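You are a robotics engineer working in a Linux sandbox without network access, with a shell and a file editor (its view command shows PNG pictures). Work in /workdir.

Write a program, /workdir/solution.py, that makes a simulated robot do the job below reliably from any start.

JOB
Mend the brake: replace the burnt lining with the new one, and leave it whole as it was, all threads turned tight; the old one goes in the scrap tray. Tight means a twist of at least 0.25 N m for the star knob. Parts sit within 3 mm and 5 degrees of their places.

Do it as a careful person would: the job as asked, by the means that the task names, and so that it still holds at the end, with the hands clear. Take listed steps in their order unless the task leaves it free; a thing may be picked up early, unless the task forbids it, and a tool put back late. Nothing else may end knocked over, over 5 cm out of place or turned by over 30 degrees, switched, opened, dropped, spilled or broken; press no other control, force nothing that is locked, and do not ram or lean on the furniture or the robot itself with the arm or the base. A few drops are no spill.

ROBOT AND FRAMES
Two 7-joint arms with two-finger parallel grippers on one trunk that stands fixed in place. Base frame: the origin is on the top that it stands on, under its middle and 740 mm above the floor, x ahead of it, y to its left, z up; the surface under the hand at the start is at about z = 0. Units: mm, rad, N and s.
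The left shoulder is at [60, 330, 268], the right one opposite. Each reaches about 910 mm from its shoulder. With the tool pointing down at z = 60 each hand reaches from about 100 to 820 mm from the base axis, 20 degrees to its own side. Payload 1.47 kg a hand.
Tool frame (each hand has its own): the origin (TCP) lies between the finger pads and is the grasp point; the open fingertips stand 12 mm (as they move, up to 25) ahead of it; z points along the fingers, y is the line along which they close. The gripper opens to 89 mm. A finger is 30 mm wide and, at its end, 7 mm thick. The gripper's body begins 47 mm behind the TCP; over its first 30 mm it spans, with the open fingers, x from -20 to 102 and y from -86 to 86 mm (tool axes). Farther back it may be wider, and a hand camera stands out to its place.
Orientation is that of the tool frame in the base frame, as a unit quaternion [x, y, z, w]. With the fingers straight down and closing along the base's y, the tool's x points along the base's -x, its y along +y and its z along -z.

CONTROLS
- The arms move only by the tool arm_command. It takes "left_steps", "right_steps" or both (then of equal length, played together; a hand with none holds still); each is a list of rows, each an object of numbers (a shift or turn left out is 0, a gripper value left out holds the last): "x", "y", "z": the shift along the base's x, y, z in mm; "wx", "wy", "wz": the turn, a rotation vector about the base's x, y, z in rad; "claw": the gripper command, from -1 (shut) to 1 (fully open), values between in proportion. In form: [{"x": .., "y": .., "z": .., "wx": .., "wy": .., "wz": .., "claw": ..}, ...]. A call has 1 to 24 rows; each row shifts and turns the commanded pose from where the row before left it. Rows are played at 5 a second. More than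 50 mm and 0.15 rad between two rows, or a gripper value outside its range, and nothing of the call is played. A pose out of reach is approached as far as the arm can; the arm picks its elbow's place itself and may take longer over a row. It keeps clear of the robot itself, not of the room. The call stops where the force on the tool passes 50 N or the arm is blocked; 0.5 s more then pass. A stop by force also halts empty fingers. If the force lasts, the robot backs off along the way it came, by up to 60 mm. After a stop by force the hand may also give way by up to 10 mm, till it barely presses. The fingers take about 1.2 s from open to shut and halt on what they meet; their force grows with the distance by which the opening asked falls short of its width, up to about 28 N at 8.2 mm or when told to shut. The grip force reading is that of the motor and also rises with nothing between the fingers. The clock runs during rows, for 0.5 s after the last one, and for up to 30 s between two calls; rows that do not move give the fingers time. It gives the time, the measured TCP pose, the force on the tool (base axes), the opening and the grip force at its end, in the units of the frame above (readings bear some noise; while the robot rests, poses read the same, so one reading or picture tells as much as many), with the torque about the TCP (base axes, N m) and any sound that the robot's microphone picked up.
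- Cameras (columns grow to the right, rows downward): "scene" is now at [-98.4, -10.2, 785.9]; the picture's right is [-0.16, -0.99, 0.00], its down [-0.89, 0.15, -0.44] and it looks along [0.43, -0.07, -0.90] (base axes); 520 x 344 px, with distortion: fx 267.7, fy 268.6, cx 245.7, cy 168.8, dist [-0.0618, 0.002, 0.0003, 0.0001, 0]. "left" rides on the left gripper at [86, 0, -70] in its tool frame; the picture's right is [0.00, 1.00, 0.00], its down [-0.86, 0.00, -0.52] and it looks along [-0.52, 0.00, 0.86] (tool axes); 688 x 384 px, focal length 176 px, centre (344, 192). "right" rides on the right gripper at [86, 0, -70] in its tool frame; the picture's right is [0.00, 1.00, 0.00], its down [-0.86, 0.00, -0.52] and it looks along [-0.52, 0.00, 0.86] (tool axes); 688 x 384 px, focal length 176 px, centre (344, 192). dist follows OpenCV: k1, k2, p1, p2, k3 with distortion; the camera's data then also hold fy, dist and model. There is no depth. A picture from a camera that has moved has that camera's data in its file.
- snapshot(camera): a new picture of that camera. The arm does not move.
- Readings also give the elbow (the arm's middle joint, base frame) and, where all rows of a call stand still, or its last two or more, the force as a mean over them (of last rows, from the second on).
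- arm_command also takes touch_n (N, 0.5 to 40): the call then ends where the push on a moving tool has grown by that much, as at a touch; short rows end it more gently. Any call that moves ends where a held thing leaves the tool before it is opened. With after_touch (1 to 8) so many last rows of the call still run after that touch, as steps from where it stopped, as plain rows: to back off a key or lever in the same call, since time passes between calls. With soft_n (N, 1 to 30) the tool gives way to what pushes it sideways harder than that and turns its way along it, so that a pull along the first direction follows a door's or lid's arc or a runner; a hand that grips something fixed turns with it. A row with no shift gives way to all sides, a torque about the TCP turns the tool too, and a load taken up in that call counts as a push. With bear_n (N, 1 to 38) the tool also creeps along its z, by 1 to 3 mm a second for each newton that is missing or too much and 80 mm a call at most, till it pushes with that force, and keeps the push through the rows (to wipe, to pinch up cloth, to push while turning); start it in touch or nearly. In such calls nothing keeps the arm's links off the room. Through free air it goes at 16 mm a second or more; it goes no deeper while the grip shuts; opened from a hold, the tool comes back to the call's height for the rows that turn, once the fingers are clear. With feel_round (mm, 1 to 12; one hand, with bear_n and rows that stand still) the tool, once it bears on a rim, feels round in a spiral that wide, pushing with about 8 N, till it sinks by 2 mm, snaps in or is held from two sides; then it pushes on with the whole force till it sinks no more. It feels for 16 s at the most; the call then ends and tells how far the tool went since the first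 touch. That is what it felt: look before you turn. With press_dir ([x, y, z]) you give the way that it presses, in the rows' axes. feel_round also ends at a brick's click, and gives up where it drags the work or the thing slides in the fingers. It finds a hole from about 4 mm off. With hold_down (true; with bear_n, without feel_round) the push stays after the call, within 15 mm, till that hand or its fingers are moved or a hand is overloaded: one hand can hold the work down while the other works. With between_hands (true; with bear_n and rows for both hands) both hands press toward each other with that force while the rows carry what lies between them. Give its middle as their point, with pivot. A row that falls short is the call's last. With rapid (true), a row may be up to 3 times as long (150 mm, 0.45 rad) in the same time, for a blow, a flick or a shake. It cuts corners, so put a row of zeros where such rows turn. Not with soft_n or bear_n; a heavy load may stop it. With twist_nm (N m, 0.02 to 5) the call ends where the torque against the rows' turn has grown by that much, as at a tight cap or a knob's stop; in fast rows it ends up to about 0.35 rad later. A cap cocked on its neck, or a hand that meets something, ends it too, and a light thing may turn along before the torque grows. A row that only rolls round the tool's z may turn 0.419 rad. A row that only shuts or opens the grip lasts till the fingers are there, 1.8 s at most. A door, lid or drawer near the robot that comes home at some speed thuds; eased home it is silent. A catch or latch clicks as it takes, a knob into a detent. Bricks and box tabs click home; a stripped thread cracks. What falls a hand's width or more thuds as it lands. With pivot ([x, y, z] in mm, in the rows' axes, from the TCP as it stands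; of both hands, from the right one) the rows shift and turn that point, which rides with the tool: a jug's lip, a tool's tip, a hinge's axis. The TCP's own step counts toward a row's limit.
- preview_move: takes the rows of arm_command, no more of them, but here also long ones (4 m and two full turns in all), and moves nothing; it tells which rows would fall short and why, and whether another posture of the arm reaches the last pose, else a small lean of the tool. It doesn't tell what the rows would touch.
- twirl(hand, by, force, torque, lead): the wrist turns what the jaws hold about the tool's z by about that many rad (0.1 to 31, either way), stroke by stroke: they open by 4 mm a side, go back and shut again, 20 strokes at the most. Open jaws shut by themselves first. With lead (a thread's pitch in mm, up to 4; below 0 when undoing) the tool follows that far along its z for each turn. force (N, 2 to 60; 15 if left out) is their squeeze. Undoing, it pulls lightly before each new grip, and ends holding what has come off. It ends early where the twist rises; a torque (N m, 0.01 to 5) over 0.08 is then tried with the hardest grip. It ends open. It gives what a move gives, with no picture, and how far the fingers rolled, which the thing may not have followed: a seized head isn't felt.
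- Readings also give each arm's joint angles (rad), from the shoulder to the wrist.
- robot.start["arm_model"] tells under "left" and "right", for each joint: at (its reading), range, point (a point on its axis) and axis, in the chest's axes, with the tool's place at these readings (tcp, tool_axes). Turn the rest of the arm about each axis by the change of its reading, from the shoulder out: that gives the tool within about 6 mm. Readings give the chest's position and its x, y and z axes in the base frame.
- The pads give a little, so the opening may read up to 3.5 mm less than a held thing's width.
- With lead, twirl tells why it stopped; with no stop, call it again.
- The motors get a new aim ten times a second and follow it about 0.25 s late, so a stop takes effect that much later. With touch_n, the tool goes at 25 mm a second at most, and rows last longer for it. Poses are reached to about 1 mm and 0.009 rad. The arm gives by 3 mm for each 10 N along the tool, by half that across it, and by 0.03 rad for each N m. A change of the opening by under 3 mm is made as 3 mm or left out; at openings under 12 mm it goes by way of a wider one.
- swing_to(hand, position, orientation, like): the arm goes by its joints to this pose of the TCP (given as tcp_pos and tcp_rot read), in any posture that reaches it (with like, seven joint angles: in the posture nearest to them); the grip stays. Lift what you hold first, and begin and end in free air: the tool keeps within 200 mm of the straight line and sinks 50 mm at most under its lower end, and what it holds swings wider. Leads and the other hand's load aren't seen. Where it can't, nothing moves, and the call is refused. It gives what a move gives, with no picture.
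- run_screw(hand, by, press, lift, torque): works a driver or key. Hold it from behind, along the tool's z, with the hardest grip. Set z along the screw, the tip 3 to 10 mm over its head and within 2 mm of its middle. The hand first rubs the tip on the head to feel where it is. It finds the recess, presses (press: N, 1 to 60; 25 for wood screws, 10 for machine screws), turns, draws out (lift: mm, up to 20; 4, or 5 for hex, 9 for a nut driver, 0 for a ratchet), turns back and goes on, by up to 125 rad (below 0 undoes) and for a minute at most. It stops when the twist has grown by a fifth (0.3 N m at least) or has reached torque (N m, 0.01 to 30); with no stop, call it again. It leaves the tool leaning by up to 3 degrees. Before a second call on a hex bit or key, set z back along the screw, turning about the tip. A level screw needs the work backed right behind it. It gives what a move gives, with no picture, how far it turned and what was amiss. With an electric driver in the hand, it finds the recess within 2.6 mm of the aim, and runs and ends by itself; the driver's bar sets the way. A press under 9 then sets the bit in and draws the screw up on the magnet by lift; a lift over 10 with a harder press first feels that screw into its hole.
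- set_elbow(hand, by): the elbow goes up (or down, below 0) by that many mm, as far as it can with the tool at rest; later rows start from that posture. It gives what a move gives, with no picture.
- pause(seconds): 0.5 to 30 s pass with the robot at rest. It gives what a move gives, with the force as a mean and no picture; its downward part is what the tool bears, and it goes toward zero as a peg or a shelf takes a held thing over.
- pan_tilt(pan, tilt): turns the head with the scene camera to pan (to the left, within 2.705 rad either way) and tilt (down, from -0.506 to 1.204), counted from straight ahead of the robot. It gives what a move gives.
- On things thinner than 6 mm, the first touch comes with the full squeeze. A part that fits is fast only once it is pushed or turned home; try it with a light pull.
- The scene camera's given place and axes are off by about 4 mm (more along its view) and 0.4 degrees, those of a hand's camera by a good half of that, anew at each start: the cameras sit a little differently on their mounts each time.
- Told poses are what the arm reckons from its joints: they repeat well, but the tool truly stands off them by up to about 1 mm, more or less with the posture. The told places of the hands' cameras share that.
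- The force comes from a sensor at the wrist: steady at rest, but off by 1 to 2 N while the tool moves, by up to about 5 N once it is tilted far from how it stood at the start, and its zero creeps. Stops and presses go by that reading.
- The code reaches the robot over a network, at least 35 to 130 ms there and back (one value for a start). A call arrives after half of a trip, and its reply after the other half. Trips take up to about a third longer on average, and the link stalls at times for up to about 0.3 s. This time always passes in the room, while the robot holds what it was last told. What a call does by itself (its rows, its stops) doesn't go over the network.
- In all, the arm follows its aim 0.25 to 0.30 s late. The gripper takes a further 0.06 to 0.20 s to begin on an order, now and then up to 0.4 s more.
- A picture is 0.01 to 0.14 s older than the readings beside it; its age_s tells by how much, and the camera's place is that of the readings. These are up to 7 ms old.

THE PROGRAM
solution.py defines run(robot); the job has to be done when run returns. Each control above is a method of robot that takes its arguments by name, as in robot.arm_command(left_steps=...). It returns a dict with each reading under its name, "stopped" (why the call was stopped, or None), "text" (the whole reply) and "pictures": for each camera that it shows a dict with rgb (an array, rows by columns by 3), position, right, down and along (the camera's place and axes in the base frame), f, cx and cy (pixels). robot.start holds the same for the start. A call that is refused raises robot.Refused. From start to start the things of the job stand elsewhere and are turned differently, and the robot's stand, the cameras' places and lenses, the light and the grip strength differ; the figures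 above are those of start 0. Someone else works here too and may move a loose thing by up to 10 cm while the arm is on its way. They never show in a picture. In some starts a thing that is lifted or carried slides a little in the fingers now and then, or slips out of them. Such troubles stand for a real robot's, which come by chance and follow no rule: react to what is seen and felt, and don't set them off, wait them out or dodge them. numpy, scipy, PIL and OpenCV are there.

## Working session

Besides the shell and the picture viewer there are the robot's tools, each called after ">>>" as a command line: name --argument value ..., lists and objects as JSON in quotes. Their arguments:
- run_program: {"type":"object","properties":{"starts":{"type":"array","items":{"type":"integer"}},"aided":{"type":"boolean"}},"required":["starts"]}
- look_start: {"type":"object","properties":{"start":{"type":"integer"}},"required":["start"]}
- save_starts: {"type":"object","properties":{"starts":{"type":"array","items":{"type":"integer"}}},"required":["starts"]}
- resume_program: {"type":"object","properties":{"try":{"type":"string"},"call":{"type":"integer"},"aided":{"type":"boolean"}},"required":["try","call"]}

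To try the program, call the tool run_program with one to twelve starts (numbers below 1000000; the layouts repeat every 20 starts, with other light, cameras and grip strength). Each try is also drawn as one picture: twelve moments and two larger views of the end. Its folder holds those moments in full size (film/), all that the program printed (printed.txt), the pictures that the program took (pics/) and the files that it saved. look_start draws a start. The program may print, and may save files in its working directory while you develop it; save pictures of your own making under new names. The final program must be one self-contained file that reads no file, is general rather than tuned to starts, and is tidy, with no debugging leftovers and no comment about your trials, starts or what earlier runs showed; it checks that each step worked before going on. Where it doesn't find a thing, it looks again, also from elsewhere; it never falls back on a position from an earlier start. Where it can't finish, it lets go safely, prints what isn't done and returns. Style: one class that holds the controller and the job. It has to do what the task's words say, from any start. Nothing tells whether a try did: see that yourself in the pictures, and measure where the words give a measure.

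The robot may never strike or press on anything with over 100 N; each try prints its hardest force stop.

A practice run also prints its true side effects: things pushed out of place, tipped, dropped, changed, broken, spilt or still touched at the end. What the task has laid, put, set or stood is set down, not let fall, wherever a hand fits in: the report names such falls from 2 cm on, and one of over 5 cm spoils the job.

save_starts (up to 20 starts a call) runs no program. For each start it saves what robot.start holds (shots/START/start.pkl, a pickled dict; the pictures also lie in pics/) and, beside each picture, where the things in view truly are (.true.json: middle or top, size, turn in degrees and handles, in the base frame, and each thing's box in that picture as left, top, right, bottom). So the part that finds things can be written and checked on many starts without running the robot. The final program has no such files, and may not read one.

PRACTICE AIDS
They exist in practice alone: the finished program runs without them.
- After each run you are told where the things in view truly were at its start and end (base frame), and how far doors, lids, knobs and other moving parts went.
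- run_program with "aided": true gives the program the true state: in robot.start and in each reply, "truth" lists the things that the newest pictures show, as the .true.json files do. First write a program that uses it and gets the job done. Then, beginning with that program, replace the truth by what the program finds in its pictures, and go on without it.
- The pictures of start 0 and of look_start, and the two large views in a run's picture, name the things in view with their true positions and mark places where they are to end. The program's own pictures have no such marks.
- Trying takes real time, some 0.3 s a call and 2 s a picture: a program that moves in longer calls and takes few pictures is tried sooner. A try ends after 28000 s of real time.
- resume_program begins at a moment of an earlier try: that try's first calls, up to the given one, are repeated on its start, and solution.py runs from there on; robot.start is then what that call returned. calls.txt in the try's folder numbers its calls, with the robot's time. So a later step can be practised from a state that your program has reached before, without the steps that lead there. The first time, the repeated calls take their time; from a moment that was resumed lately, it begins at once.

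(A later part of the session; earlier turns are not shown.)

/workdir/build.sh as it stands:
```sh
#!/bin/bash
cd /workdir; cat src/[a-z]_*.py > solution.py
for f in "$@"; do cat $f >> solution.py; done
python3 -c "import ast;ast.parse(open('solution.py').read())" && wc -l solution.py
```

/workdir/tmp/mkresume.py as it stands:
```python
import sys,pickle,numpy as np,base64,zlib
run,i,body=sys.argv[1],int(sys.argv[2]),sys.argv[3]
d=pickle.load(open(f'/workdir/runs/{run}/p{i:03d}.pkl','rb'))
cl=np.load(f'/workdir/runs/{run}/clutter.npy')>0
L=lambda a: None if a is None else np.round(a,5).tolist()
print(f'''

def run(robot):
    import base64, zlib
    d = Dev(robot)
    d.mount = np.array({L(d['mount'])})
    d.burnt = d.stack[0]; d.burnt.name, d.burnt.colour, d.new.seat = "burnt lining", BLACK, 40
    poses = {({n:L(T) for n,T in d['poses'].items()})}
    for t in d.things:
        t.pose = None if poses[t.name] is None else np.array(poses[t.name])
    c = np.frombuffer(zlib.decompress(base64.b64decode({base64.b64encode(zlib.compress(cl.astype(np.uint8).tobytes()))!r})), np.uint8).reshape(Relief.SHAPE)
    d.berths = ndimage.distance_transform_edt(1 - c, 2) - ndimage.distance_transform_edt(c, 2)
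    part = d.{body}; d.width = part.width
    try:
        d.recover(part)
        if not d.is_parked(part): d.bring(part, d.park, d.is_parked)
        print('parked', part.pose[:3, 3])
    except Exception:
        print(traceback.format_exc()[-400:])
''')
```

```bash
cd /workdir && cat src/f_job.py
```

```text
# ---------------------------------------------------------------- the controller and the job

SHOULDER = np.array([60.0, 330.0])
TRAVEL_HEIGHT = 178.0
OPENING = 14.0
LEANS = (-0.52, 1.0), (-0.35, 0.8)
STROKE = 2 * np.pi * 5 / 7
LEAD = PITCH / (2 * np.pi)
FIRM_TWIST, LEAST_TWIST = 0.42, 0.33
PROBES = (0, 0, 0), (0, 0, 0), (0, 0, 0.045), (0, 0, -0.045), (-1.2, 0, 0), (0, 1, 0), (0, -1, 0), (1.2, 0, 0)
FELL_SHORT = "the arm fell short"
HOME = pointing_down(330, 60, 350)
PLAIN_POSTURE = [0.8, -0.1, 0.0, 1.9, 0.0, 1.5, -2.35]
TABLE = grid(np.arange(20, 640, 3.0), np.arange(-480, 600, 3.0), [0])
LOOKOUTS = [pointing_down(x, y, 270, yaw, 0.54)
            for x, y, yaw in ((330, 60, 0), (370, -130, 0), (380, 260, 0.6), (300, -60, 1.6), (400, 130, 4.4))]


class Mishap(Exception):
    """A step did not work; it may be tried again."""


class Hopeless(Exception):
    """The job cannot be finished."""


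def bearing(tool):
    return np.arctan2(tool[1, 3] - SHOULDER[1], tool[0, 3] - SHOULDER[0])


def wrist_angle(tool):
    """About what the left arm's last joint reads with the tool at this pose."""
    return wrap(yaw_and_lean(tool)[0] - bearing(tool) - np.pi)


def strain(tool):
    """How awkward a pose is for the left arm: the wrist near its stop, or the arm folded up tight."""
    twist, radius = abs(wrist_angle(tool)), norm(tool[:2, 3] - 250 * tool[:2, 2] - SHOULDER)
    return 0.05 * twist ** 2 + 15 * max(0, twist - 2.55) + max(0, 240 - radius) / 20


def line(start, end, step, turn_step, swing=None):
    """Tool poses on the way from start to end; swing is the change of yaw, where not the shortest."""
    (yaw, lean), (end_yaw, end_lean) = yaw_and_lean(start), yaw_and_lean(end)
    swing = wrap(end_yaw - yaw) if swing is None else swing
    shift = end[:3, 3] - start[:3, 3]
    count = int(np.ceil(max(norm(shift) / step, (abs(swing) + norm(end_lean - lean)) / turn_step, 1e-6)))
    return [moved(pointing_down(*start[:3, 3], yaw + share * swing), share * shift, lean + share * (end_lean - lean))
            for share in np.arange(1, count + 1) / count]


def rows_for(start, poses):
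    steps = [np.concatenate(difference(pose, before)) for before, pose in zip([start, *poses], poses)]
    return [dict(zip(("x", "y", "z", "wx", "wy", "wz"), step.tolist())) for step in steps]


class BrakeMender:
    """Takes the brake apart with the left hand, swaps the burnt lining and builds it up again."""

    def __init__(self, robot):
        self.robot, self.reading = robot, robot.start
        self.aim = self.tool
        self.mount = np.eye(4)
        self.berths = np.full(Relief.SHAPE, np.inf)
        self.held = self.grip = self.width = None
        self.choice, self.bad_choices = HOME, []
        self.tight = False
        self.brake, self.tray = brake_base(), scrap_tray()
        self.knob, self.new, self.burnt = star_knob(), lining("new lining", None), None
        self.stack = [lining("lower lining", 40), brake_disc(), lining("upper lining", 64), spring_plate(), self.knob]
        self.things = [self.brake, self.tray, self.new, *self.stack]

    # ------------------------------------------------------------ moving

    def pose_of(self, hand):
        return rigid(self.reading[hand + "_tcp_pos"], Rotation.from_quat(self.reading[hand + "_tcp_rot"]).as_rotvec())

    @property
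    def tool(self):
        return self.pose_of("left")

    @property
    def gap(self):
        return self.reading["left_finger_gap"]

    def play(self, poses, gap=None, **options):
        """Take the tool through the poses, one to a row. Returns why it stopped early, if it did."""
        for first in range(0, len(poses), 24):
            part = poses[first:first + 24]
            rows = rows_for(self.aim, part)
            if gap is not None:
                rows[0]["claw"] = float(2 * gap / FULL_GAP - 1)
            try:
                self.reading = self.robot.arm_command(left_steps=rows, **options)
            except self.robot.Refused as refusal:
                raise Mishap(f"a move was refused: {refusal}") from None
            stopped, before = self.reading["stopped"], self.aim
            shift, turn = difference(self.tool, part[-1])
            if stopped and "row's line" in stopped:
                way = unit(part[-1][:3, 3] - before[:3, 3])
                self.aim = moved(part[-1], way * (way @ shift), turn)
            elif stopped:
                self.aim = self.tool
            elif norm(shift) > 4 or norm(turn) > 0.06:
                self.aim, stopped = self.tool, FELL_SHORT
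            else:
                self.aim = moved(part[-1], 0.2 * shift, 0.2 * turn)
            self.watch_grip(stopped)
            if stopped:
                return stopped
        return None

    def watch_grip(self, stopped):
        part = self.held
        if part:
            part.pose = self.tool @ self.grip
            if self.gap < self.width - 7 or "left the tool" in (stopped or ""):
                self.held = part.pose = None
                raise Mishap(f"the {part.name} slipped out of the fingers")

    def move(self, target, gap=None, step=40.0, **options):
        return self.play(line(self.aim, target, step, 0.14), gap, **options)

    def settle(self, target):
        """Correct what the arm is off from the target that it has just moved to."""
        for _ in range(3):
            shift, turn = difference(self.tool, target)
            if norm(shift) < 1.0 and norm(turn) < 0.02:
                return
            self.aim = self.tool
            self.move(target)
        if norm(self.tool[:3, 3] - target[:3, 3]) > 3:
            raise Mishap("the hand does not get to its place")

    def rise(self, height=TRAVEL_HEIGHT):
        """Go straight up to that height; where the arm cannot, also a little toward its easiest place."""
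        top = raised(self.aim, height - self.aim[2, 3])
        if height > self.aim[2, 3] + 2 and self.move(top, step=25) == FELL_SHORT:
            self.move(moved(top, 30 * unit((HOME - top)[:3, 3] * [1, 1, 0])), step=25)

    def route(self, target, step=40.0, turn_step=0.14):
        """Up to where the hand clears all things, across, and down to target, within the wrist's range."""
        up, over = (raised(pose, max(0, TRAVEL_HEIGHT - pose[2, 3])) for pose in (self.aim, target))
        swing = wrist_angle(over) - self.reading["left_joint angles"][6] + bearing(over) - bearing(up)
        swing += wrap(yaw_and_lean(over)[0] - yaw_and_lean(up)[0] - swing)
        return (line(self.aim, up, step, turn_step) + [up] + line(up, over, step, turn_step, swing)
                + [over] + line(over, target, step, turn_step))

    def travel(self, target, gap=None):
        stopped = self.play(self.route(target), gap)
        if stopped == FELL_SHORT:
            stopped = self.play(self.route(target), gap)
        if stopped:
            raise Mishap(f"the hand was held up on its way: {stopped}")

    def reaches(self, target):
        reply = self.robot.preview_move(left_steps=rows_for(self.aim, self.route(target, 400, 1.0)))
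        return "fall short" not in reply["text"]

    def unwind(self):
        """High over the table, swing the arm into its plain posture."""
        self.rise(HOME[2, 3])
        try:
            self.reading = self.robot.swing_to(hand="left", position=HOME[:3, 3].tolist(), like=PLAIN_POSTURE,
                                               orientation=Rotation.from_matrix(HOME[:3, :3]).as_quat().tolist())
        except self.robot.Refused as refusal:
            print(f"The arm keeps its posture: {refusal}")
        self.aim = self.tool
        self.watch_grip(self.reading["stopped"])

    def feel_down(self, by, step=4.0, force=5.0):
        """Lower the tool until it meets something. Returns whether it did."""
        return bool(self.move(raised(self.aim, -by), step=step, touch_n=force))

    def open_jaws(self):
        self.held = None
        self.play([self.aim], self.width + OPENING)

    def choose(self, options, part):
        """Rise, and pick of the tool poses, each with its cost, the best that has room and is in reach."""
        def drawback(tool):
            offs = [difference(tool, other) for other in self.bad_choices]
            failures = sum(norm(shift) < 20 and norm(turn) < 0.3 for shift, turn in offs)
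            berth = relief.berth(apply(tool, points))
            return strain(tool) + failures + max(0, 40 - berth) / 15 + 10 * (berth < 2)

        self.rise()
        relief, points = Relief(self.berths, self.bodies(part)), hand_points(self.width, self.width + OPENING)
        rooms = [relief.room(apply(tool, points)) for _, tool in options]
        rated = [(cost + drawback(tool) + 4 / room, tool) for (cost, tool), room in zip(options, rooms) if room]
        for _, tool in sorted(rated, key=lambda option: option[0])[:80]:
            if self.reaches(tool):
                self.choice = tool
                return tool
        raise Mishap(f"there is no room for the hand at the {part.name}")

    # ------------------------------------------------------------ seeing

    def look(self):
        data = self.robot.snapshot(camera="left")["pictures"]["left"]
        return Picture(data, self.mount, [(hand_in_view(self.gap), self.tool)])

    def look_from(self, tools):
        self.rise()
        pictures = []
        for tool in tools:
            if self.reaches(tool):
                self.travel(tool, None if self.held else FULL_GAP)
                pictures.append(self.look())
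        return pictures

    def views_of(self, place, wrist_angles=(-0.9, 0.9)):
        """Pictures of a place on the table from above, one for each angle of the wrist."""
        relief, points = Relief(self.berths, []), hand_points(FULL_GAP, FULL_GAP)
        for share in 0, 0.25, 0.5, 1:
            out = place[:2] + share * (LOOKOUTS[0][:2, 3] - place[:2]) - SHOULDER
            spot = SHOULDER + unit(out) * np.clip(norm(out), 270, 640)
            views = [pointing_down(*spot, TRAVEL_HEIGHT, np.arctan2(out[1], out[0]) + np.pi + angle)
                     for angle in wrist_angles]
            if all(relief.berth(apply(view, points)) > 15 for view in views):
                break
        return self.look_from(sorted(views, key=lambda view: abs(wrist_angle(view) - wrist_angle(self.aim))))

    def bodies(self, but=None):
        return [(thing.solids, thing.pose) for thing in self.things if thing is not but and thing.pose is not None]

    def seat_of(self, part, heading=0.0):
        return self.brake.pose @ upright(0, 0, part.seat, heading)

    def on_stud(self, pose):
        return self.brake.pose is not None and norm(pose[:2, 3] - self.brake.pose[:2, 3]) < 14 and pose[2, 3] > 30

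    def confirm(self, thing, pictures, guess, turn=np.pi, least=0.5):
        """Take on the pose near guess at which the pictures show the thing, if there is one."""
        on_stud, others = self.on_stud(guess), self.bodies(thing)
        if on_stud and abs(guess[2, 3] - thing.seat) < 2.5 and tilt_of(guess) < 0.06:
            guess = upright(*guess[:2, 3], thing.seat, yaw_of(guess))
        pose, quality = resting_pose(thing, pictures, guess, level_shifts(1.5 if on_stud else 6), turn, others)
        self.note("confirm", thing, pictures, pose, quality)
        seen = quality > least and all(norm(pose[:3, 3] - other[:3, 3]) > 8 for solids, other in others
                                       if solids is not self.tray.solids)
        if seen:
            thing.pose = pose
        return seen

    def check_delivery(self, part):
        """Make sure that a new picture shows the part where it was put; on the stud, at what height."""
        pictures, guess = [self.look()], part.pose
        if self.on_stud(guess):
            seats = headings(part, self.seat_of(part, yaw_of(guess) - yaw_of(self.brake.pose)), 0.2)
            heights = grid([0], [0], np.arange(0, STUD_TOP + 3 - part.seat, 0.5))
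            guess = best_match(part, pictures, seats, heights, self.bodies(part))
        if not self.confirm(part, pictures, guess, 0.2):
            raise Mishap(f"the {part.name} is not where it was put")

    def still_there(self, thing):
        """Whether a new picture shows the thing where it was."""
        before = thing.pose
        if not self.confirm(thing, [self.look()], before, 0.2, 0.38):
            return False
        shift, turn = difference(thing.pose, before)
        return norm(shift) < 4 and (norm(turn) < 0.25 or not thing.forked)

    def fit_brake(self, pictures, guess, spreads, knob_turn=None):
        """Fit the whole brake and the camera's seat on the hand to pictures. Returns both poses and how well they fit.

        The knob counts only once its heading on the brake is known.
        """
        things = [self.brake, *self.stack]
        seats = [np.eye(4)] + [upright(0, 0, part.seat, (knob_turn or 0) * (part is self.knob)) for part in self.stack]
        bodies = [(thing.solids, guess @ seat) for thing, seat in zip(things, seats)]
        pairs = [(picture, i) for picture in pictures for i in range(len(things) - (knob_turn is None))]
        start = inverse(pictures[0].told) @ pictures[0].pose

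        def poses(values):
            return moved(guess, values[6:9], values[9] * UP), start @ rigid(values[:3], values[3:6])

        def layout(values):
            base, mount = poses(values)
            cameras = [picture.told @ mount for picture, _ in pairs]
            return [(camera, farther(base @ seats[i], camera[:3, 3], values[10 + i]))
                    for camera, (_, i) in zip(cameras, pairs)]

        sights = [(picture, things[i].solids, bodies[:i] + bodies[i + 1:]) for picture, i in pairs]
        slack = [3, 3, 3, 0.006, 0.006, 0.006, 3, 3, 0.05, 0.05] + [0.002] * len(things)
        values, quality = fit_edges(sights, layout, slack, spreads)
        for picture in pictures:
            picture.pose = picture.told @ start
        return *poses(values), quality

    def calibrate(self, guess):
        """Fit the brake's pose and the camera's seat on the hand to close views from all round."""
        pictures = self.look_from([self.over_brake(guess, 148, wrist) for wrist in (-2.4, -1.2, 0, 1.2, 2.4)])
        if len(pictures) < 3:
            return False
        shift, offset = rough_calibration([(self.brake.solids, guess)] + [(part.solids, raised(guess, part.seat))
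                                                                        for part in self.stack], pictures)
        for picture in pictures:
            picture.pose = picture.told @ rigid(offset)
        guess, mount, _ = self.fit_brake(pictures, moved(guess, shift), (4, 3, 2, 1.5, 1))
        for picture in pictures:
            picture.pose = picture.told @ mount
        knob = best_match(self.knob, pictures, headings(self.knob, raised(guess, self.knob.seat), step=0.03),
                          grid([0], [0], span(3, 0.5)), [])
        base, mount, quality = self.fit_brake(pictures, guess, (1.5, 1, 0.8, 0.8), yaw_of(knob) - yaw_of(guess))
< truncated lines 308-511 >
...cks")

    def take(self, part, goal=None):
        """Pick a part up, if possible in a way that suits its goal."""
        self.width = part.width
        if abs(self.reading["left_joint angles"][2]) > 1.3:
            self.unwind()
        if part is self.knob and self.on_stud(part.pose):
            self.unscrew()
        else:
            self.reach_for(part, self.best_grip(part, goal))
            self.shut_on(part)
        self.lift(part)

    def hold_at(self, pose):
        """The tool pose that puts the held part at pose."""
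        return pose @ inverse(self.grip)

    def set_down(self, part, pose):
        """Lower the held part from just above until it stands at pose, and let go."""
        self.move(self.hold_at(raised(pose, 25)))
        self.feel_down(20) or self.feel_down(12, step=1.5, force=3)
        self.note("down", part, [], part.pose, 0)
        if part.pose[2, 3] > pose[2, 3] + 7:
            raise Mishap(f"something lies where the {part.name} was to go")
        self.let_go()
        part.pose = moved(pose, (part.pose[:3, 3] - pose[:3, 3]) * [1, 1, 0])

    def free_places(self, part):
        """Some free places on the table, each with a cost that is lowest near the brake and with room all round."""
        free = (Relief(self.berths, self.bodies(part)).heights == 0).astype(np.uint8)
        places, room = Relief.places(), Relief.CELL * cv2.distanceTransform(free, cv2.DIST_L2, 5).ravel()
        reach = np.linalg.norm(places[:, :2] - SHOULDER, axis=1)
        cost = np.linalg.norm(places - self.brake.pose[:3, 3], axis=1) + 8 * np.maximum(0, 74 - room)
        cost += 8 * np.maximum(0, np.abs(reach - 410) - 140) + 4 * np.maximum(0, 200 - places[:, 0])
        cost += 2 * np.maximum(0, 125 - self.berths.ravel())
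        for _ in range(5):
            place = places[cost.argmin()]
            yield cost.min() / 40, place
            cost[np.linalg.norm(places - place, axis=1) < 50] = np.inf

    def table_options(self):
        """Tool poses, each with its cost, that set the held part on the table as upright as the hand can lean."""
        part, pitch = self.held, wrap(np.arctan2(self.grip[0, 2], -self.grip[2, 2]) - 0.7) + 0.7
        hand, options = hand_points(self.width, self.width + OPENING), []
        for tilt in {pitch - np.clip(pitch, *leans) for leans in LEANS}:
            attitude = rigid(turn=-tilt * self.grip[1, :3])
            lowest = min(apply(attitude, part.rim)[:, 2].min(), apply(self.hold_at(attitude), hand)[:, 2].min() - 1.2)
            hold = self.hold_at(raised(attitude, -lowest))
            options += [(cost + 0.2 * abs(turn) + 8 * abs(tilt), upright(*place, yaw_of(part.pose) + turn) @ hold)
                        for cost, place in self.free_places(part) for turn in span(np.pi, np.pi / 8)]
        return options

    def tray_options(self):
        """Tool poses, each with its cost, that set the held lining in the middle of the tray."""
        centred = upright(-11.5, 0, 4)
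        return [(0, self.hold_at(self.tray.pose @ upright(0, 0, 0, turn) @ centred)) for turn in span(np.pi, np.pi / 8)]

    def hover(self, part, options, height):
        """Carry the held part to that height over the best of the options. Returns the pose that it is to have there.

        If it then sits askew in the fingers, so that the hand would have to lean otherwise, the choice is made anew.
        """
        for _ in range(2):
            tool = self.choose(options(), part)
            pose = tool @ self.grip
            self.travel(raised(tool, height))
            self.gauge(part, self.look())
            if norm(difference(self.hold_at(pose), tool)[1][:2]) < 0.15:
                break
        return pose

    def park(self, part):
        self.set_down(part, self.hover(part, self.table_options, 45))

    def scrap(self, part):
        for _ in range(3):
            pose = self.hover(part, self.tray_options, 65)
            if self.still_there(self.tray):
                return self.set_down(part, pose)
            self.search(self.tray, self.views_of(self.tray.pose[:3, 3]))
        raise Mishap("the scrap tray does not stay in one place")

    # ------------------------------------------------------------ building up

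    def align(self, part, goal, tries=3):
        """Bring the held part to goal, given in the brake's frame, by the sight of both."""
        picture = self.look()
        self.gauge(part, picture)
        base, quality = fitted(self.brake, [picture], self.brake.pose, (0.3, 0.3, 0.05, 1e-4, 1e-4, 0.001),
                               self.bodies(self.brake))
        self.note("base", self.brake, [picture], base, quality)
        target = base @ goal
        if part.period < 1:
            target = target @ upright(0, 0, 0, yaw_of(part.pose) - yaw_of(target))
        for _ in range(tries):
            shift, turn = difference(target, part.pose)
            if norm(shift[:2]) < 0.4 and abs(shift[2]) < 1.5 and norm(turn[:2]) < 0.015 and abs(turn[2]) < 0.01:
                break
            self.move(target @ inverse(part.pose) @ self.aim)
        self.note("aligned", part, [], part.pose, 0)

    def over_stud(self, part, turns):
        """Carry the held part to just above the stud, turned so that the hand has room down at the seat.

        Returns the part's heading on the brake.
        """
        tools = [self.hold_at(self.seat_of(part, turn)) for turn in turns]
        tool = self.choose([(0, raised(tool, max(3, STUD_TOP - 40 - tool[2, 3]))) for tool in tools], part)
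        goal = upright(0, 0, STUD_TOP + 6, yaw_of(inverse(self.brake.pose) @ tool @ self.grip))
        self.travel(self.hold_at(raised(self.brake.pose @ goal, 8)))
        self.align(part, goal)
        return yaw_of(goal)

    def thread_on(self, part):
        """Slide the held part down the stud to its seat, and let go."""
        heading = self.over_stud(part, np.arange(0, 6.28, part.period or 0.5))
        entry = SHAFT_TOP + 4 if part.seat < SHAFT_TOP else STUD_TOP + 4
        self.feel_down(part.pose[2, 3] - entry)
        for attempt, (x, y, turn) in enumerate(PROBES):
            if attempt or part.seat < SHAFT_TOP:
                self.align(part, upright(x - 0.4 * part.forked, y, entry, heading + turn * (0.5 if part.forked else 1)))
            left = min(part.pose[2, 3] - part.seat + 2, self.tool[2, 3] - (STUD_TOP - 44))
            self.feel_down(left, step=2, force=6)
            self.note("down", part, [], part.pose, 0)
            if part.pose[2, 3] < part.seat + 2.5 or self.tool[2, 3] < STUD_TOP - 42:
                return self.let_go()
            self.move(raised(self.aim, entry - part.pose[2, 3]), step=4)
        self.lift(part)
        raise Mishap(f"the {part.name} does not go down to its seat")

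    # ------------------------------------------------------------ the knob

    @staticmethod
    def over_brake(brake, height, wrist):
        """The tool pose in line with the stud of a brake at that pose, with the wrist at that angle."""
        return pointing_down(*brake[:2, 3], height, bearing(brake) + np.pi + wrist)

    def knob_grip(self, wrist):
        """The tool pose that takes the knob on the stud with the wrist at that angle."""
        height = self.knob.pose[2, 3] + self.knob.band[0] + fingertip(self.knob.width)
        return self.over_brake(self.brake.pose, height, wrist)

    def turn_knob(self, angle, step, **options):
        """Turn the held knob about its axis, following its thread. Returns why it stopped early, if it did."""
        axis = upright(*(self.aim @ self.grip)[:2, 3])
        square = norm(axis[:2, 3] - self.aim[:2, 3]) < 2.5 and tilt_of(self.aim) > np.pi - 0.1
        count = int(np.ceil(abs(angle) / (step if square else min(step, 0.14))))
        return self.play([axis @ upright(0, 0, turn * LEAD, turn) @ inverse(axis) @ self.aim
                          for turn in angle * np.arange(1, count + 1) / count], **options)

    def regrip_knob(self, wrist, height):
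        """Let go of the knob, now at that height, roll the wrist back to that angle and take the knob again."""
        knob = self.knob
        knob.pose = upright(*self.brake.pose[:2, 3], np.clip(height, knob.seat, STUD_TOP), yaw_of(knob.pose))
        self.open_jaws()
        if tilt_of(self.aim) < np.pi - 0.05:
            self.move(raised(self.aim, 50))
            raise Mishap("the star knob sat askew in the fingers")
        self.play(line(self.aim, moved(self.aim, turn=(wrist - wrist_angle(self.aim)) * UP), 40, 0.38,
                       wrist - wrist_angle(self.aim)))
        self.settle(self.knob_grip(wrist))
        self.shut_on(knob)

    def pulls_off(self):
        """Whether the held knob follows a light pull; if not, the hand is back where it was."""
        before = self.aim
        if not self.move(raised(before, 6), step=1, touch_n=5):
            return True
        self.move(before)
        return False

    def unscrew(self):
        self.tight = False
        self.reach_for(self.knob, self.choose([(0, self.knob_grip(-STROKE / 2))], self.knob))
        self.shut_on(self.knob)
        for height in self.knob.pose[2, 3] + LEAD * STROKE * np.arange(1, 15):
            self.turn_knob(STROKE, 0.38)
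            if self.pulls_off():
                return
            self.regrip_knob(-STROKE / 2, height)
        raise Hopeless("the star knob does not come off")

    def tighten(self):
        """Turn the held knob on in small steps until it is tight. Returns whether it got so.

        The grip shudders under a twist, so the second highest reading counts.
        """
        twists = [0.0, 0.0]
        while len(twists) < 30 and sorted(twists)[-2] < FIRM_TWIST:
            self.turn_knob(-0.04, 0.04)
            twists.append(self.reading["left_wrist_torque"][2])
        self.note(f"twists {twists}", self.knob, [], None, 0)
        return sorted(twists)[-2] > LEAST_TWIST

    def screw_on(self, knob):
        self.over_stud(knob, [yaw_of(self.knob_grip(STROKE / 2) @ self.grip) - yaw_of(self.brake.pose)])
        self.feel_down(14, step=1, force=4)
        self.note("on stud", knob, [], knob.pose, 0)
        height = STUD_TOP - 2
        for _ in range(14):
            wrist = wrist_angle(self.aim)
            stiff = self.turn_knob(-STROKE / 2 - wrist, 0.25, twist_nm=0.1)
            height -= LEAD * (wrist - wrist_angle(self.aim))
            self.note(f"stroke {height:.1f}", knob, [], knob.pose, 0)
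            self.regrip_knob(STROKE / 2, height)
            if stiff and self.tighten():
                self.tight = True
                return self.let_go()
        self.let_go()
        raise Mishap("the star knob does not get tight")

    # ------------------------------------------------------------ the job

    def note(self, *things):
        pass

    def is_parked(self, part):
        return part.pose[2, 3] < 3 and tilt_of(part.pose) < 0.1

    def is_scrapped(self, part):
        points = apply(inverse(self.tray.pose) @ part.pose, [[0, 0, 0], [45, 0, 0]])
        return np.abs(points[:, :2]).max() < 62 and points[:, 2].max() < 8

    def is_seated(self, part):
        shift, turn = difference(part.pose, self.seat_of(part))
        return norm(shift) < 3 and (not part.forked or norm(turn) < 0.2)

    def is_tight(self, part):
        return self.tight and self.is_seated(part)

    def recover(self, part):
        """After a mishap, free the hand and see where everything is."""
        for _ in range(4):
            try:
                self.take_stock(part)
                if not self.held:
                    return
                self.park(part)
            except Mishap as mishap:
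                print(f"Trying again: {mishap}.")
                self.unwind()
        raise Hopeless(f"the {part.name} is out of hand")

    def bring(self, part, deliver, arrived):
        """Take a part and deliver it, starting afresh after a mishap, until it is seen to have arrived."""
        goal = self.seat_of(part) if deliver in (self.thread_on, self.screw_on) else None
        for _ in range(8):
            try:
                self.take(part, goal)
                if goal is not None and (tilt_of(self.grip) < 2.9 or self.width != part.width):
                    self.park(part)
                else:
                    deliver(part)
                self.check_delivery(part)
            except Mishap as mishap:
                print(f"Trying again: {mishap}.")
                self.bad_choices.append(self.choice)
                self.recover(part)
            if arrived(part):
                return
        raise Hopeless(f"the {part.name} could not be put in its place")

    def clear_right_hand(self):
        start = self.pose_of("right")
        rows = rows_for(start, line(start, pointing_down(260, -540, 380), 40, 0.14))
        self.reading = self.robot.arm_command(right_steps=rows)

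    def steps(self):
        """The job as a list of (what to do, part, how to deliver it, how to tell that it has arrived)."""
        above = [part for part in self.stack if part.seat > self.burnt.seat]
        threaded = [self.new, *above[:-1]]
        return [*((f"take off the {part.name}", part, self.park, self.is_parked) for part in reversed(above)),
                ("put the burnt lining in the scrap tray", self.burnt, self.scrap, self.is_scrapped),
                *((f"put on the {part.name}", part, self.thread_on, self.is_seated) for part in threaded),
                ("screw the star knob on tight", self.knob, self.screw_on, self.is_tight)]

    def get_ready(self):
        self.clear_right_hand()
        for _ in range(3):
            try:
                self.unwind()
                return self.survey()
            except Mishap as mishap:
                print(f"Trying again: {mishap}.")
        raise Hopeless("the table could not be looked over")

    def withdraw(self):
        """Set down what the hand may still hold, and take the hand clear."""
        if self.held and self.on_stud(self.held.pose):
            self.let_go()
        if self.held:
            try:
                self.park(self.held)
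            except Mishap:
                if self.held:
                    self.feel_down(self.held.pose[2, 3] + 5)
                    self.let_go()
        self.rise(HOME[2, 3])

    def mend(self):
        undone = ["replace the burnt lining"]
        try:
            self.get_ready()
            steps = self.steps()
            undone = [step[0] for step in steps]
            for _, *step in steps:
                self.bring(*step)
                del undone[0]
            print("The brake is mended.")
        except (Hopeless, Mishap, self.robot.Refused) as trouble:
            print(f"Giving up: {trouble}. Not done: {'; '.join(undone)}.")
        try:
            self.withdraw()
        except Mishap as mishap:
            print(f"The hand could not be taken clear: {mishap}.")


def run(robot):
    BrakeMender(robot).mend()
```

```bash
cd /workdir && sed -n 305,515p src/f_job.py
```

```text
        knob = best_match(self.knob, pictures, headings(self.knob, raised(guess, self.knob.seat), step=0.03),
                          grid([0], [0], span(3, 0.5)), [])
        base, mount, quality = self.fit_brake(pictures, guess, (1.5, 1, 0.8, 0.8), yaw_of(knob) - yaw_of(guess))
        self.note("calibrate", self.brake, pictures, base, quality)
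        if quality > 0.5:
            self.mount, self.brake.pose = mount, base
            for part in self.stack:
                part.pose = self.seat_of(part, (yaw_of(knob) - yaw_of(guess)) * (part is self.knob))
            self.tell_burnt(pictures)
        return quality > 0.5

    def find_brake(self):
        """Look over the table until the brake is found. Returns the pictures."""
        pictures, half_turn = [], upright(PLATE_MIDDLE * 2, 0, 0, np.pi)
        for lookouts in LOOKOUTS[:3], LOOKOUTS[3:]:
            pictures += self.look_from(lookouts)
            guesses = likely_poses(self.brake, pictures, self.brake.stances, TABLE, Relief(self.berths, []), 3)
            fits = [self.fit_brake(pictures, guess @ twin, (4, 3, 2, 1.5, 1, 0.8))
                    for guess in guesses for twin in (np.eye(4), half_turn)]
            for pose, _, quality in sorted(fits, key=lambda fit: -fit[2]):
                self.note("sighting", self.brake, pictures, pose, quality)
                if quality > 0.45 and self.calibrate(pose):
                    return pictures
        raise Hopeless("the brake is nowhere to be seen")

    def tell_burnt(self, pictures):
        """Of the linings on the brake, the burnt one is the one whose side looks less red."""
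        def redness(part):
            rim = circle(part.width / 2)
            side = apply(part.pose, np.c_[rim, np.full(len(rim), part.height / 2)])
            return np.median(np.concatenate([
                picture.sample(picture.tints, picture.project(side[picture.sees(side, self.bodies())]))[:, 0]
                for picture in pictures]))

        self.note(f"redness {[redness(part) for part in self.stack if part.forked]}", self.brake, [], None, 0)
        self.burnt = min((part for part in self.stack if part.forked), key=redness)
        self.burnt.name, self.burnt.colour, self.new.seat = "burnt lining", BLACK, self.burnt.seat

    def spot(self, thing, pictures, places, count, least):
        """Poses at those places at which the pictures show the thing at least so well, the clearest first."""
        places = places[self.berths[tuple(Relief.cells(places).T)] > 0]
        places = places[np.linalg.norm(places[:, :2] - SHOULDER, axis=1) > 95]
        if not pictures or not len(places):
            return []
        others = self.bodies(thing)
        found = sightings(thing, pictures, places, Relief(self.berths, others), others, count)
        for pose, quality in found[:5]:
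            self.note("sighting", thing, pictures, pose, quality)
        return [pose for pose, quality in found if quality > least]

    def inspect(self, thing, place):
        """Look closely at a place. Returns whether the thing was found there."""
        pictures = self.views_of(place)
        poses = self.spot(thing, pictures, place + level_shifts(30 if thing.is_part else 9, 3), 1, 0.52)
        return bool(poses) and self.confirm(thing, pictures, poses[0])

    def find_on_stud(self, part):
        """Look at the brake from three sides. Returns whether the part was found on its stud."""
        pictures = self.views_of(self.brake.pose[:3, 3], (-1.6, 0, 1.6))
        if not pictures:
            return False
        return self.confirm(part, pictures, caught_pose(part, pictures, self.seat_of(part), self.bodies(part)))

    def search(self, thing, pictures):
        """Find a thing in the given pictures, or else in new ones from the lookouts."""
        thing.pose, inspected = None, []
        for lookouts, least in ([], 0.45), (LOOKOUTS[:3], 0.3), (LOOKOUTS[3:], 0.3):
            pictures = self.look_from(lookouts) or pictures
            for pose in self.spot(thing, pictures, TABLE, 4, least)[:8]:
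                place = pose[:3, 3] * [1, 1, 0]
                if all(norm(place - other) > 20 for other in inspected):
                    if self.inspect(thing, place):
                        return
                    inspected.append(place)
        raise Hopeless(f"the {thing.name} is nowhere to be seen")

    def take_stock(self, part):
        """Look again at the part in work and at all that lies near the hand, and find what is not where it was."""
        here = self.tool[:3, 3]
        pictures = self.views_of(here)

        def gone(thing):
            if thing is not part and (self.on_stud(thing.pose) or norm(thing.pose[:2, 3] - here[:2]) > 150):
                return False
            face, others = apply(thing.pose, thing.face), self.bodies(thing)
            clear = [picture for picture in pictures if thing is part or picture.sees(face, others).mean() > 0.8]
            return bool(clear) and not self.confirm(thing, clear, thing.pose, least=0.45)

        missing = [thing for thing in self.things[1:] if thing is not self.held
                   and (thing.pose is None or (thing is part and tilt_of(thing.pose) > 0.1) or gone(thing))]
        for thing in missing:
            thing.pose = None
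        for thing in missing:
            by_brake = thing is part and norm(here[:2] - self.brake.pose[:2, 3]) < 120
            if not (by_brake and self.find_on_stud(thing)):
                self.search(thing, pictures)

    def survey(self):
        """Find the things of the job, and mark as clutter all else that is not bare table."""
        pictures = self.find_brake()
        for picture in pictures:
            picture.pose = picture.told @ self.mount
        self.search(self.tray, pictures)
        self.search(self.new, pictures)
        places = Relief.places()
        bare = np.any([picture.coloured(WOOD, places) for picture in pictures], axis=0)
        for thing in self.things:
            bare |= np.linalg.norm(places - thing.pose[:3, 3], axis=1) < thing.width / 2 + 25
        bare |= np.linalg.norm(places[:, :2] - SHOULDER, axis=1) < 150
        clutter = cv2.morphologyEx((~bare).reshape(Relief.SHAPE).astype(np.uint8), cv2.MORPH_OPEN, np.ones((9, 9)))
        clutter = cv2.morphologyEx(clutter, cv2.MORPH_CLOSE, cv2.getStructuringElement(cv2.MORPH_ELLIPSE, (61, 61)))
        outside, inside = (ndimage.distance_transform_edt(mask, Relief.CELL) for mask in (1 - clutter, clutter))
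        self.berths = outside - inside

    def gauge(self, part, picture):
        """Measure how the held part sits in the fingers: about as it was taken, unless it clearly turned or slid."""
        axes, others = self.tool[:3, :3], self.bodies(part)
        shifts = grid(span(3, 0.5), span(1, 0.5), [0]) @ axes.T * [1, 1, 0]
        turned = best_match(part, [picture], headings(part, part.pose, 0.18, 0.03), shifts, others)
        tipped = [moved(pose, turn=tilt * axes[:, 1]) for pose in (part.pose, turned) for tilt in span(0.48, 0.08)]
        slid = best_match(part, [picture], tipped, grid(span(7, 1), [0], span(9, 1)) @ axes.T, others)
        firm, loose = (1, 1, 0.02, 0.001, 0.001, 0.3), (1, 0.5, 3, 0.005, 0.1, 0.1)
        fits = [(doubt, *fitted(part, [picture], guess, slack, others, axes))
                for doubt, guess, slack in ((0, part.pose, firm), (0.02, turned, firm), (0.12, slid, loose))]
        doubt, pose, quality = max(fits, key=lambda fit: fit[2] - fit[0])
        self.note("gauge" if doubt < 0.1 else "SLID", part, [picture], pose, quality)
        if quality > 0.4:
            part.pose, self.grip = pose, inverse(self.tool) @ pose

    # ------------------------------------------------------------ taking and setting down

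    def pinch(self, spot, pitch):
        """The tool pose at that pitch whose fingers shut along the spot's y, reaching down to just above the spot."""
        beyond = min(15 * np.cos(pitch), 3.3 / max(np.tan(abs(pitch)), 0.01))
        side = np.sign(pitch) or 1
        return spot @ pointing_down(beyond * side, 0, 1.8, 0, pitch) @ rigid((15 * side, 0, -fingertip(self.width)))

    def grips(self, part, offset, twists, goal=None):
        """Tool poses, each with its cost, that take the part at that offset toward its fork, in any of the twists."""
        options = []
        for pitch in (0, 0.35, -0.35, 0.52, -0.52, 0.65, 0.8):
            for twist in twists:
                grip = self.pinch(upright(offset, 0, part.band[0], twist), pitch)
                cost = (pitch != 0) * (2 + 3 * abs(pitch))
                if part.period > 1:
                    cost += 0.4 * abs(np.sin(2 * twist))
                if part.forked and goal is not None:
                    cost += 0.4 * (np.cos(twist) > 0) + (pitch == 0) * min(strain(goal @ grip), 2)
                options.append((cost, part.pose @ grip))
        return options

    def righting_grips(self, part):
        """Tool poses, each with its cost, that take a toppled part so that leaning the hand rights it."""
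        x, y, z = apply(part.pose, np.mean(part.band) * UP)
        tilt, way = tilt_of(part.pose), np.arctan2(part.pose[1, 2], part.pose[0, 2])
        sides = [(yaw, 1) for yaw in span(np.pi, 0.2)] if tilt > 2.9 else [(way + np.pi, 1), (way, -1)]
        return [(4 * max(0, tilt + sense * pitch - abs(LEANS[0][sense > 0]) - 0.7) + abs(pitch),
                 self.pinch(upright(x, y, max(z - 9, 0), yaw), pitch))
                for yaw, sense in sides for pitch in (0, -0.3, -0.52, 0.35, 0.52, 0.8)]

    def best_grip(self, part, goal):
        """The tool pose that takes the part across its rim or, with no room for that, across its fork."""
        if tilt_of(part.pose) > 0.9:
            return self.choose(self.righting_grips(part), part)
        twists = [twist for twist in np.radians(np.arange(0, 360, 7.5)) if not part.forked or abs(np.sin(twist)) < 0.52]
        try:
            return self.choose(self.grips(part, 0, twists, goal), part)
        except Mishap:
            if not part.forked or self.on_stud(part.pose):
                raise
        self.width = FORK_WIDTH
        return self.choose(self.grips(part, FORK_MIDDLE, (0, np.pi)), part)

    def reach_for(self, part, tool):
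        """Bring the open fingers round the part, looking once more on the way."""
        expected = part.pose
        self.travel(raised(tool, 50), self.width + OPENING)
        if not self.still_there(part):
            raise Mishap(f"the {part.name} is not where it was")
        shift, turn = difference(part.pose, expected)
        turn = turn * UP * (part.forked and not self.on_stud(expected))
        tool = moved(expected, shift * [1, 1, 0], turn) @ inverse(expected) @ tool
        self.move(raised(tool, 50))
        if self.feel_down(50) and self.tool[2, 3] > tool[2, 3] + 2:
            self.move(raised(tool, 50))
            raise Mishap(f"the fingers met something on the way to the {part.name}")

    def shut_on(self, part):
        self.play([self.aim], 0.0)
        if not -4 < self.gap - self.width < 2:
            self.let_go()
            raise Mishap(f"the fingers missed the {part.name}")
        self.held, self.grip = part, inverse(self.tool) @ part.pose

    def let_go(self):
        self.open_jaws()
        self.move(raised(self.aim, 50))

    def lift(self, part):
        """Draw the held part off the stud, or just off the table."""
        before = self.aim
        height = STUD_TOP + 8 - apply(part.pose, part.rim)[:, 2].min() if self.on_stud(part.pose) else 15
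        if self.move(raised(before, height), step=5, touch_n=15) not in (None, FELL_SHORT):
            self.feel_down(self.aim[2, 3] - before[2, 3])
            self.let_go()
            part.pose = None
            raise Mishap(f"the {part.name} sticks")

    def take(self, part, goal=None):
        """Pick a part up, if possible in a way that suits its goal."""
        self.width = part.width
```

>>> resume_program --try "044_start83" --call 372 --aided true

```text
start 83: the program ran to its end; ended at 931 s after 112 calls; force stops 0; side effects: none; picture: runs/045_start83/film.png
truly, at the start (base frame, mm): lining middle [212.0, 223.0, 6.0], turned -65.0 degrees; brake disc middle [260.0, 100.0, 58.0], turned -90.0 degrees; lining middle [272.0, 100.0, 69.0], turned -90.0 degrees; spring plate middle [260.0, 100.0, 91.0], turned -90.0 degrees; star knob middle [260.0, 100.0, 119.0], turned -90.0 degrees; burnt lining middle [272.0, 100.0, 46.0], turned -90.0 degrees; scrap top [214.0, -81.0, 4.0], turned -78.0 degrees; brake leaflet middle [545.0, -25.0, 133.0], turned -79.0 degrees
truly, at the end (base frame, mm): lining middle [212.0, 223.0, 6.0], turned -64.0 degrees; brake disc middle [260.0, 100.0, 58.0], turned -90.0 degrees; lining middle [272.0, 100.0, 70.0], turned -90.0 degrees; spring plate middle [300.0, 15.0, 16.0], turned -132.0 degrees; star knob middle [323.0, 242.0, 12.0], turned -121.0 degrees; burnt lining middle [272.0, 100.0, 46.0], turned -90.0 degrees; scrap top [213.0, -82.0, 4.0], turned -78.0 degrees; brake leaflet middle [545.0, -25.0, 133.0], turned -79.0 degrees; scrap tray middle [213.0, -82.0, 13.0], turned -78.0 degrees
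Trying again: the star knob slipped out of the fingers.
Trying again: the star knob slipped out of the fingers.
parked [322.42 242.36   0.01]
```

```bash
cd /workdir && cat runs/045_start83/printed.txt | head -30; python3 tmp/mkresume.py 044_start109 52 knob > tmp/r1.py; ./build.sh dev.py tmp/r1.py
```

```text
Trying again: the star knob slipped out of the fingers.
Trying again: the star knob slipped out of the fingers.
parked [322.42 242.36   0.01]
1666 solution.py
```

>>> resume_program --try "044_start109" --call 263 --aided true

```text
start 109: the program ran to its end; ended at 506 s after 31 calls; force stops 0; side effects: none; picture: runs/046_start109/film.png
truly, at the start (base frame, mm): lining middle [307.0, 268.0, 6.0], turned 83.0 degrees; brake disc middle [310.0, 100.0, 58.0], turned -90.0 degrees; lining middle [322.0, 100.0, 69.0], turned -90.0 degrees; spring plate middle [310.0, 100.0, 91.0], turned -90.0 degrees; star knob middle [310.0, 100.0, 119.0], turned -90.0 degrees; burnt lining middle [322.0, 100.0, 46.0], turned -90.0 degrees; scrap top [226.0, -163.0, 4.0], turned -123.0 degrees; brake leaflet middle [556.0, 127.0, 133.0], turned -92.0 degrees; scrap tray middle [226.0, -163.0, 13.0], turned -123.0 degrees; wrapped toilet roll middle [742.0, 630.0, 49.0], turned -5.0 degrees
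truly, at the end (base frame, mm): lining middle [307.0, 268.0, 6.0], turned 83.0 degrees; brake disc middle [310.0, 100.0, 58.0], turned -90.0 degrees; lining middle [322.0, 101.0, 70.0], turned -93.0 degrees; spring plate middle [197.0, 12.0, 16.0], turned -93.0 degrees; star knob middle [325.0, -32.0, 12.0], turned 159.0 degrees; burnt lining middle [322.0, 100.0, 46.0], turned -90.0 degrees; scrap top [226.0, -163.0, 4.0], turned -123.0 degrees; scrap tray middle [226.0, -163.0, 13.0], turned -123.0 degrees; brake leaflet middle [556.0, 127.0, 133.0], turned -92.0 degrees
parked [326.2  -33.63   0.  ]
```

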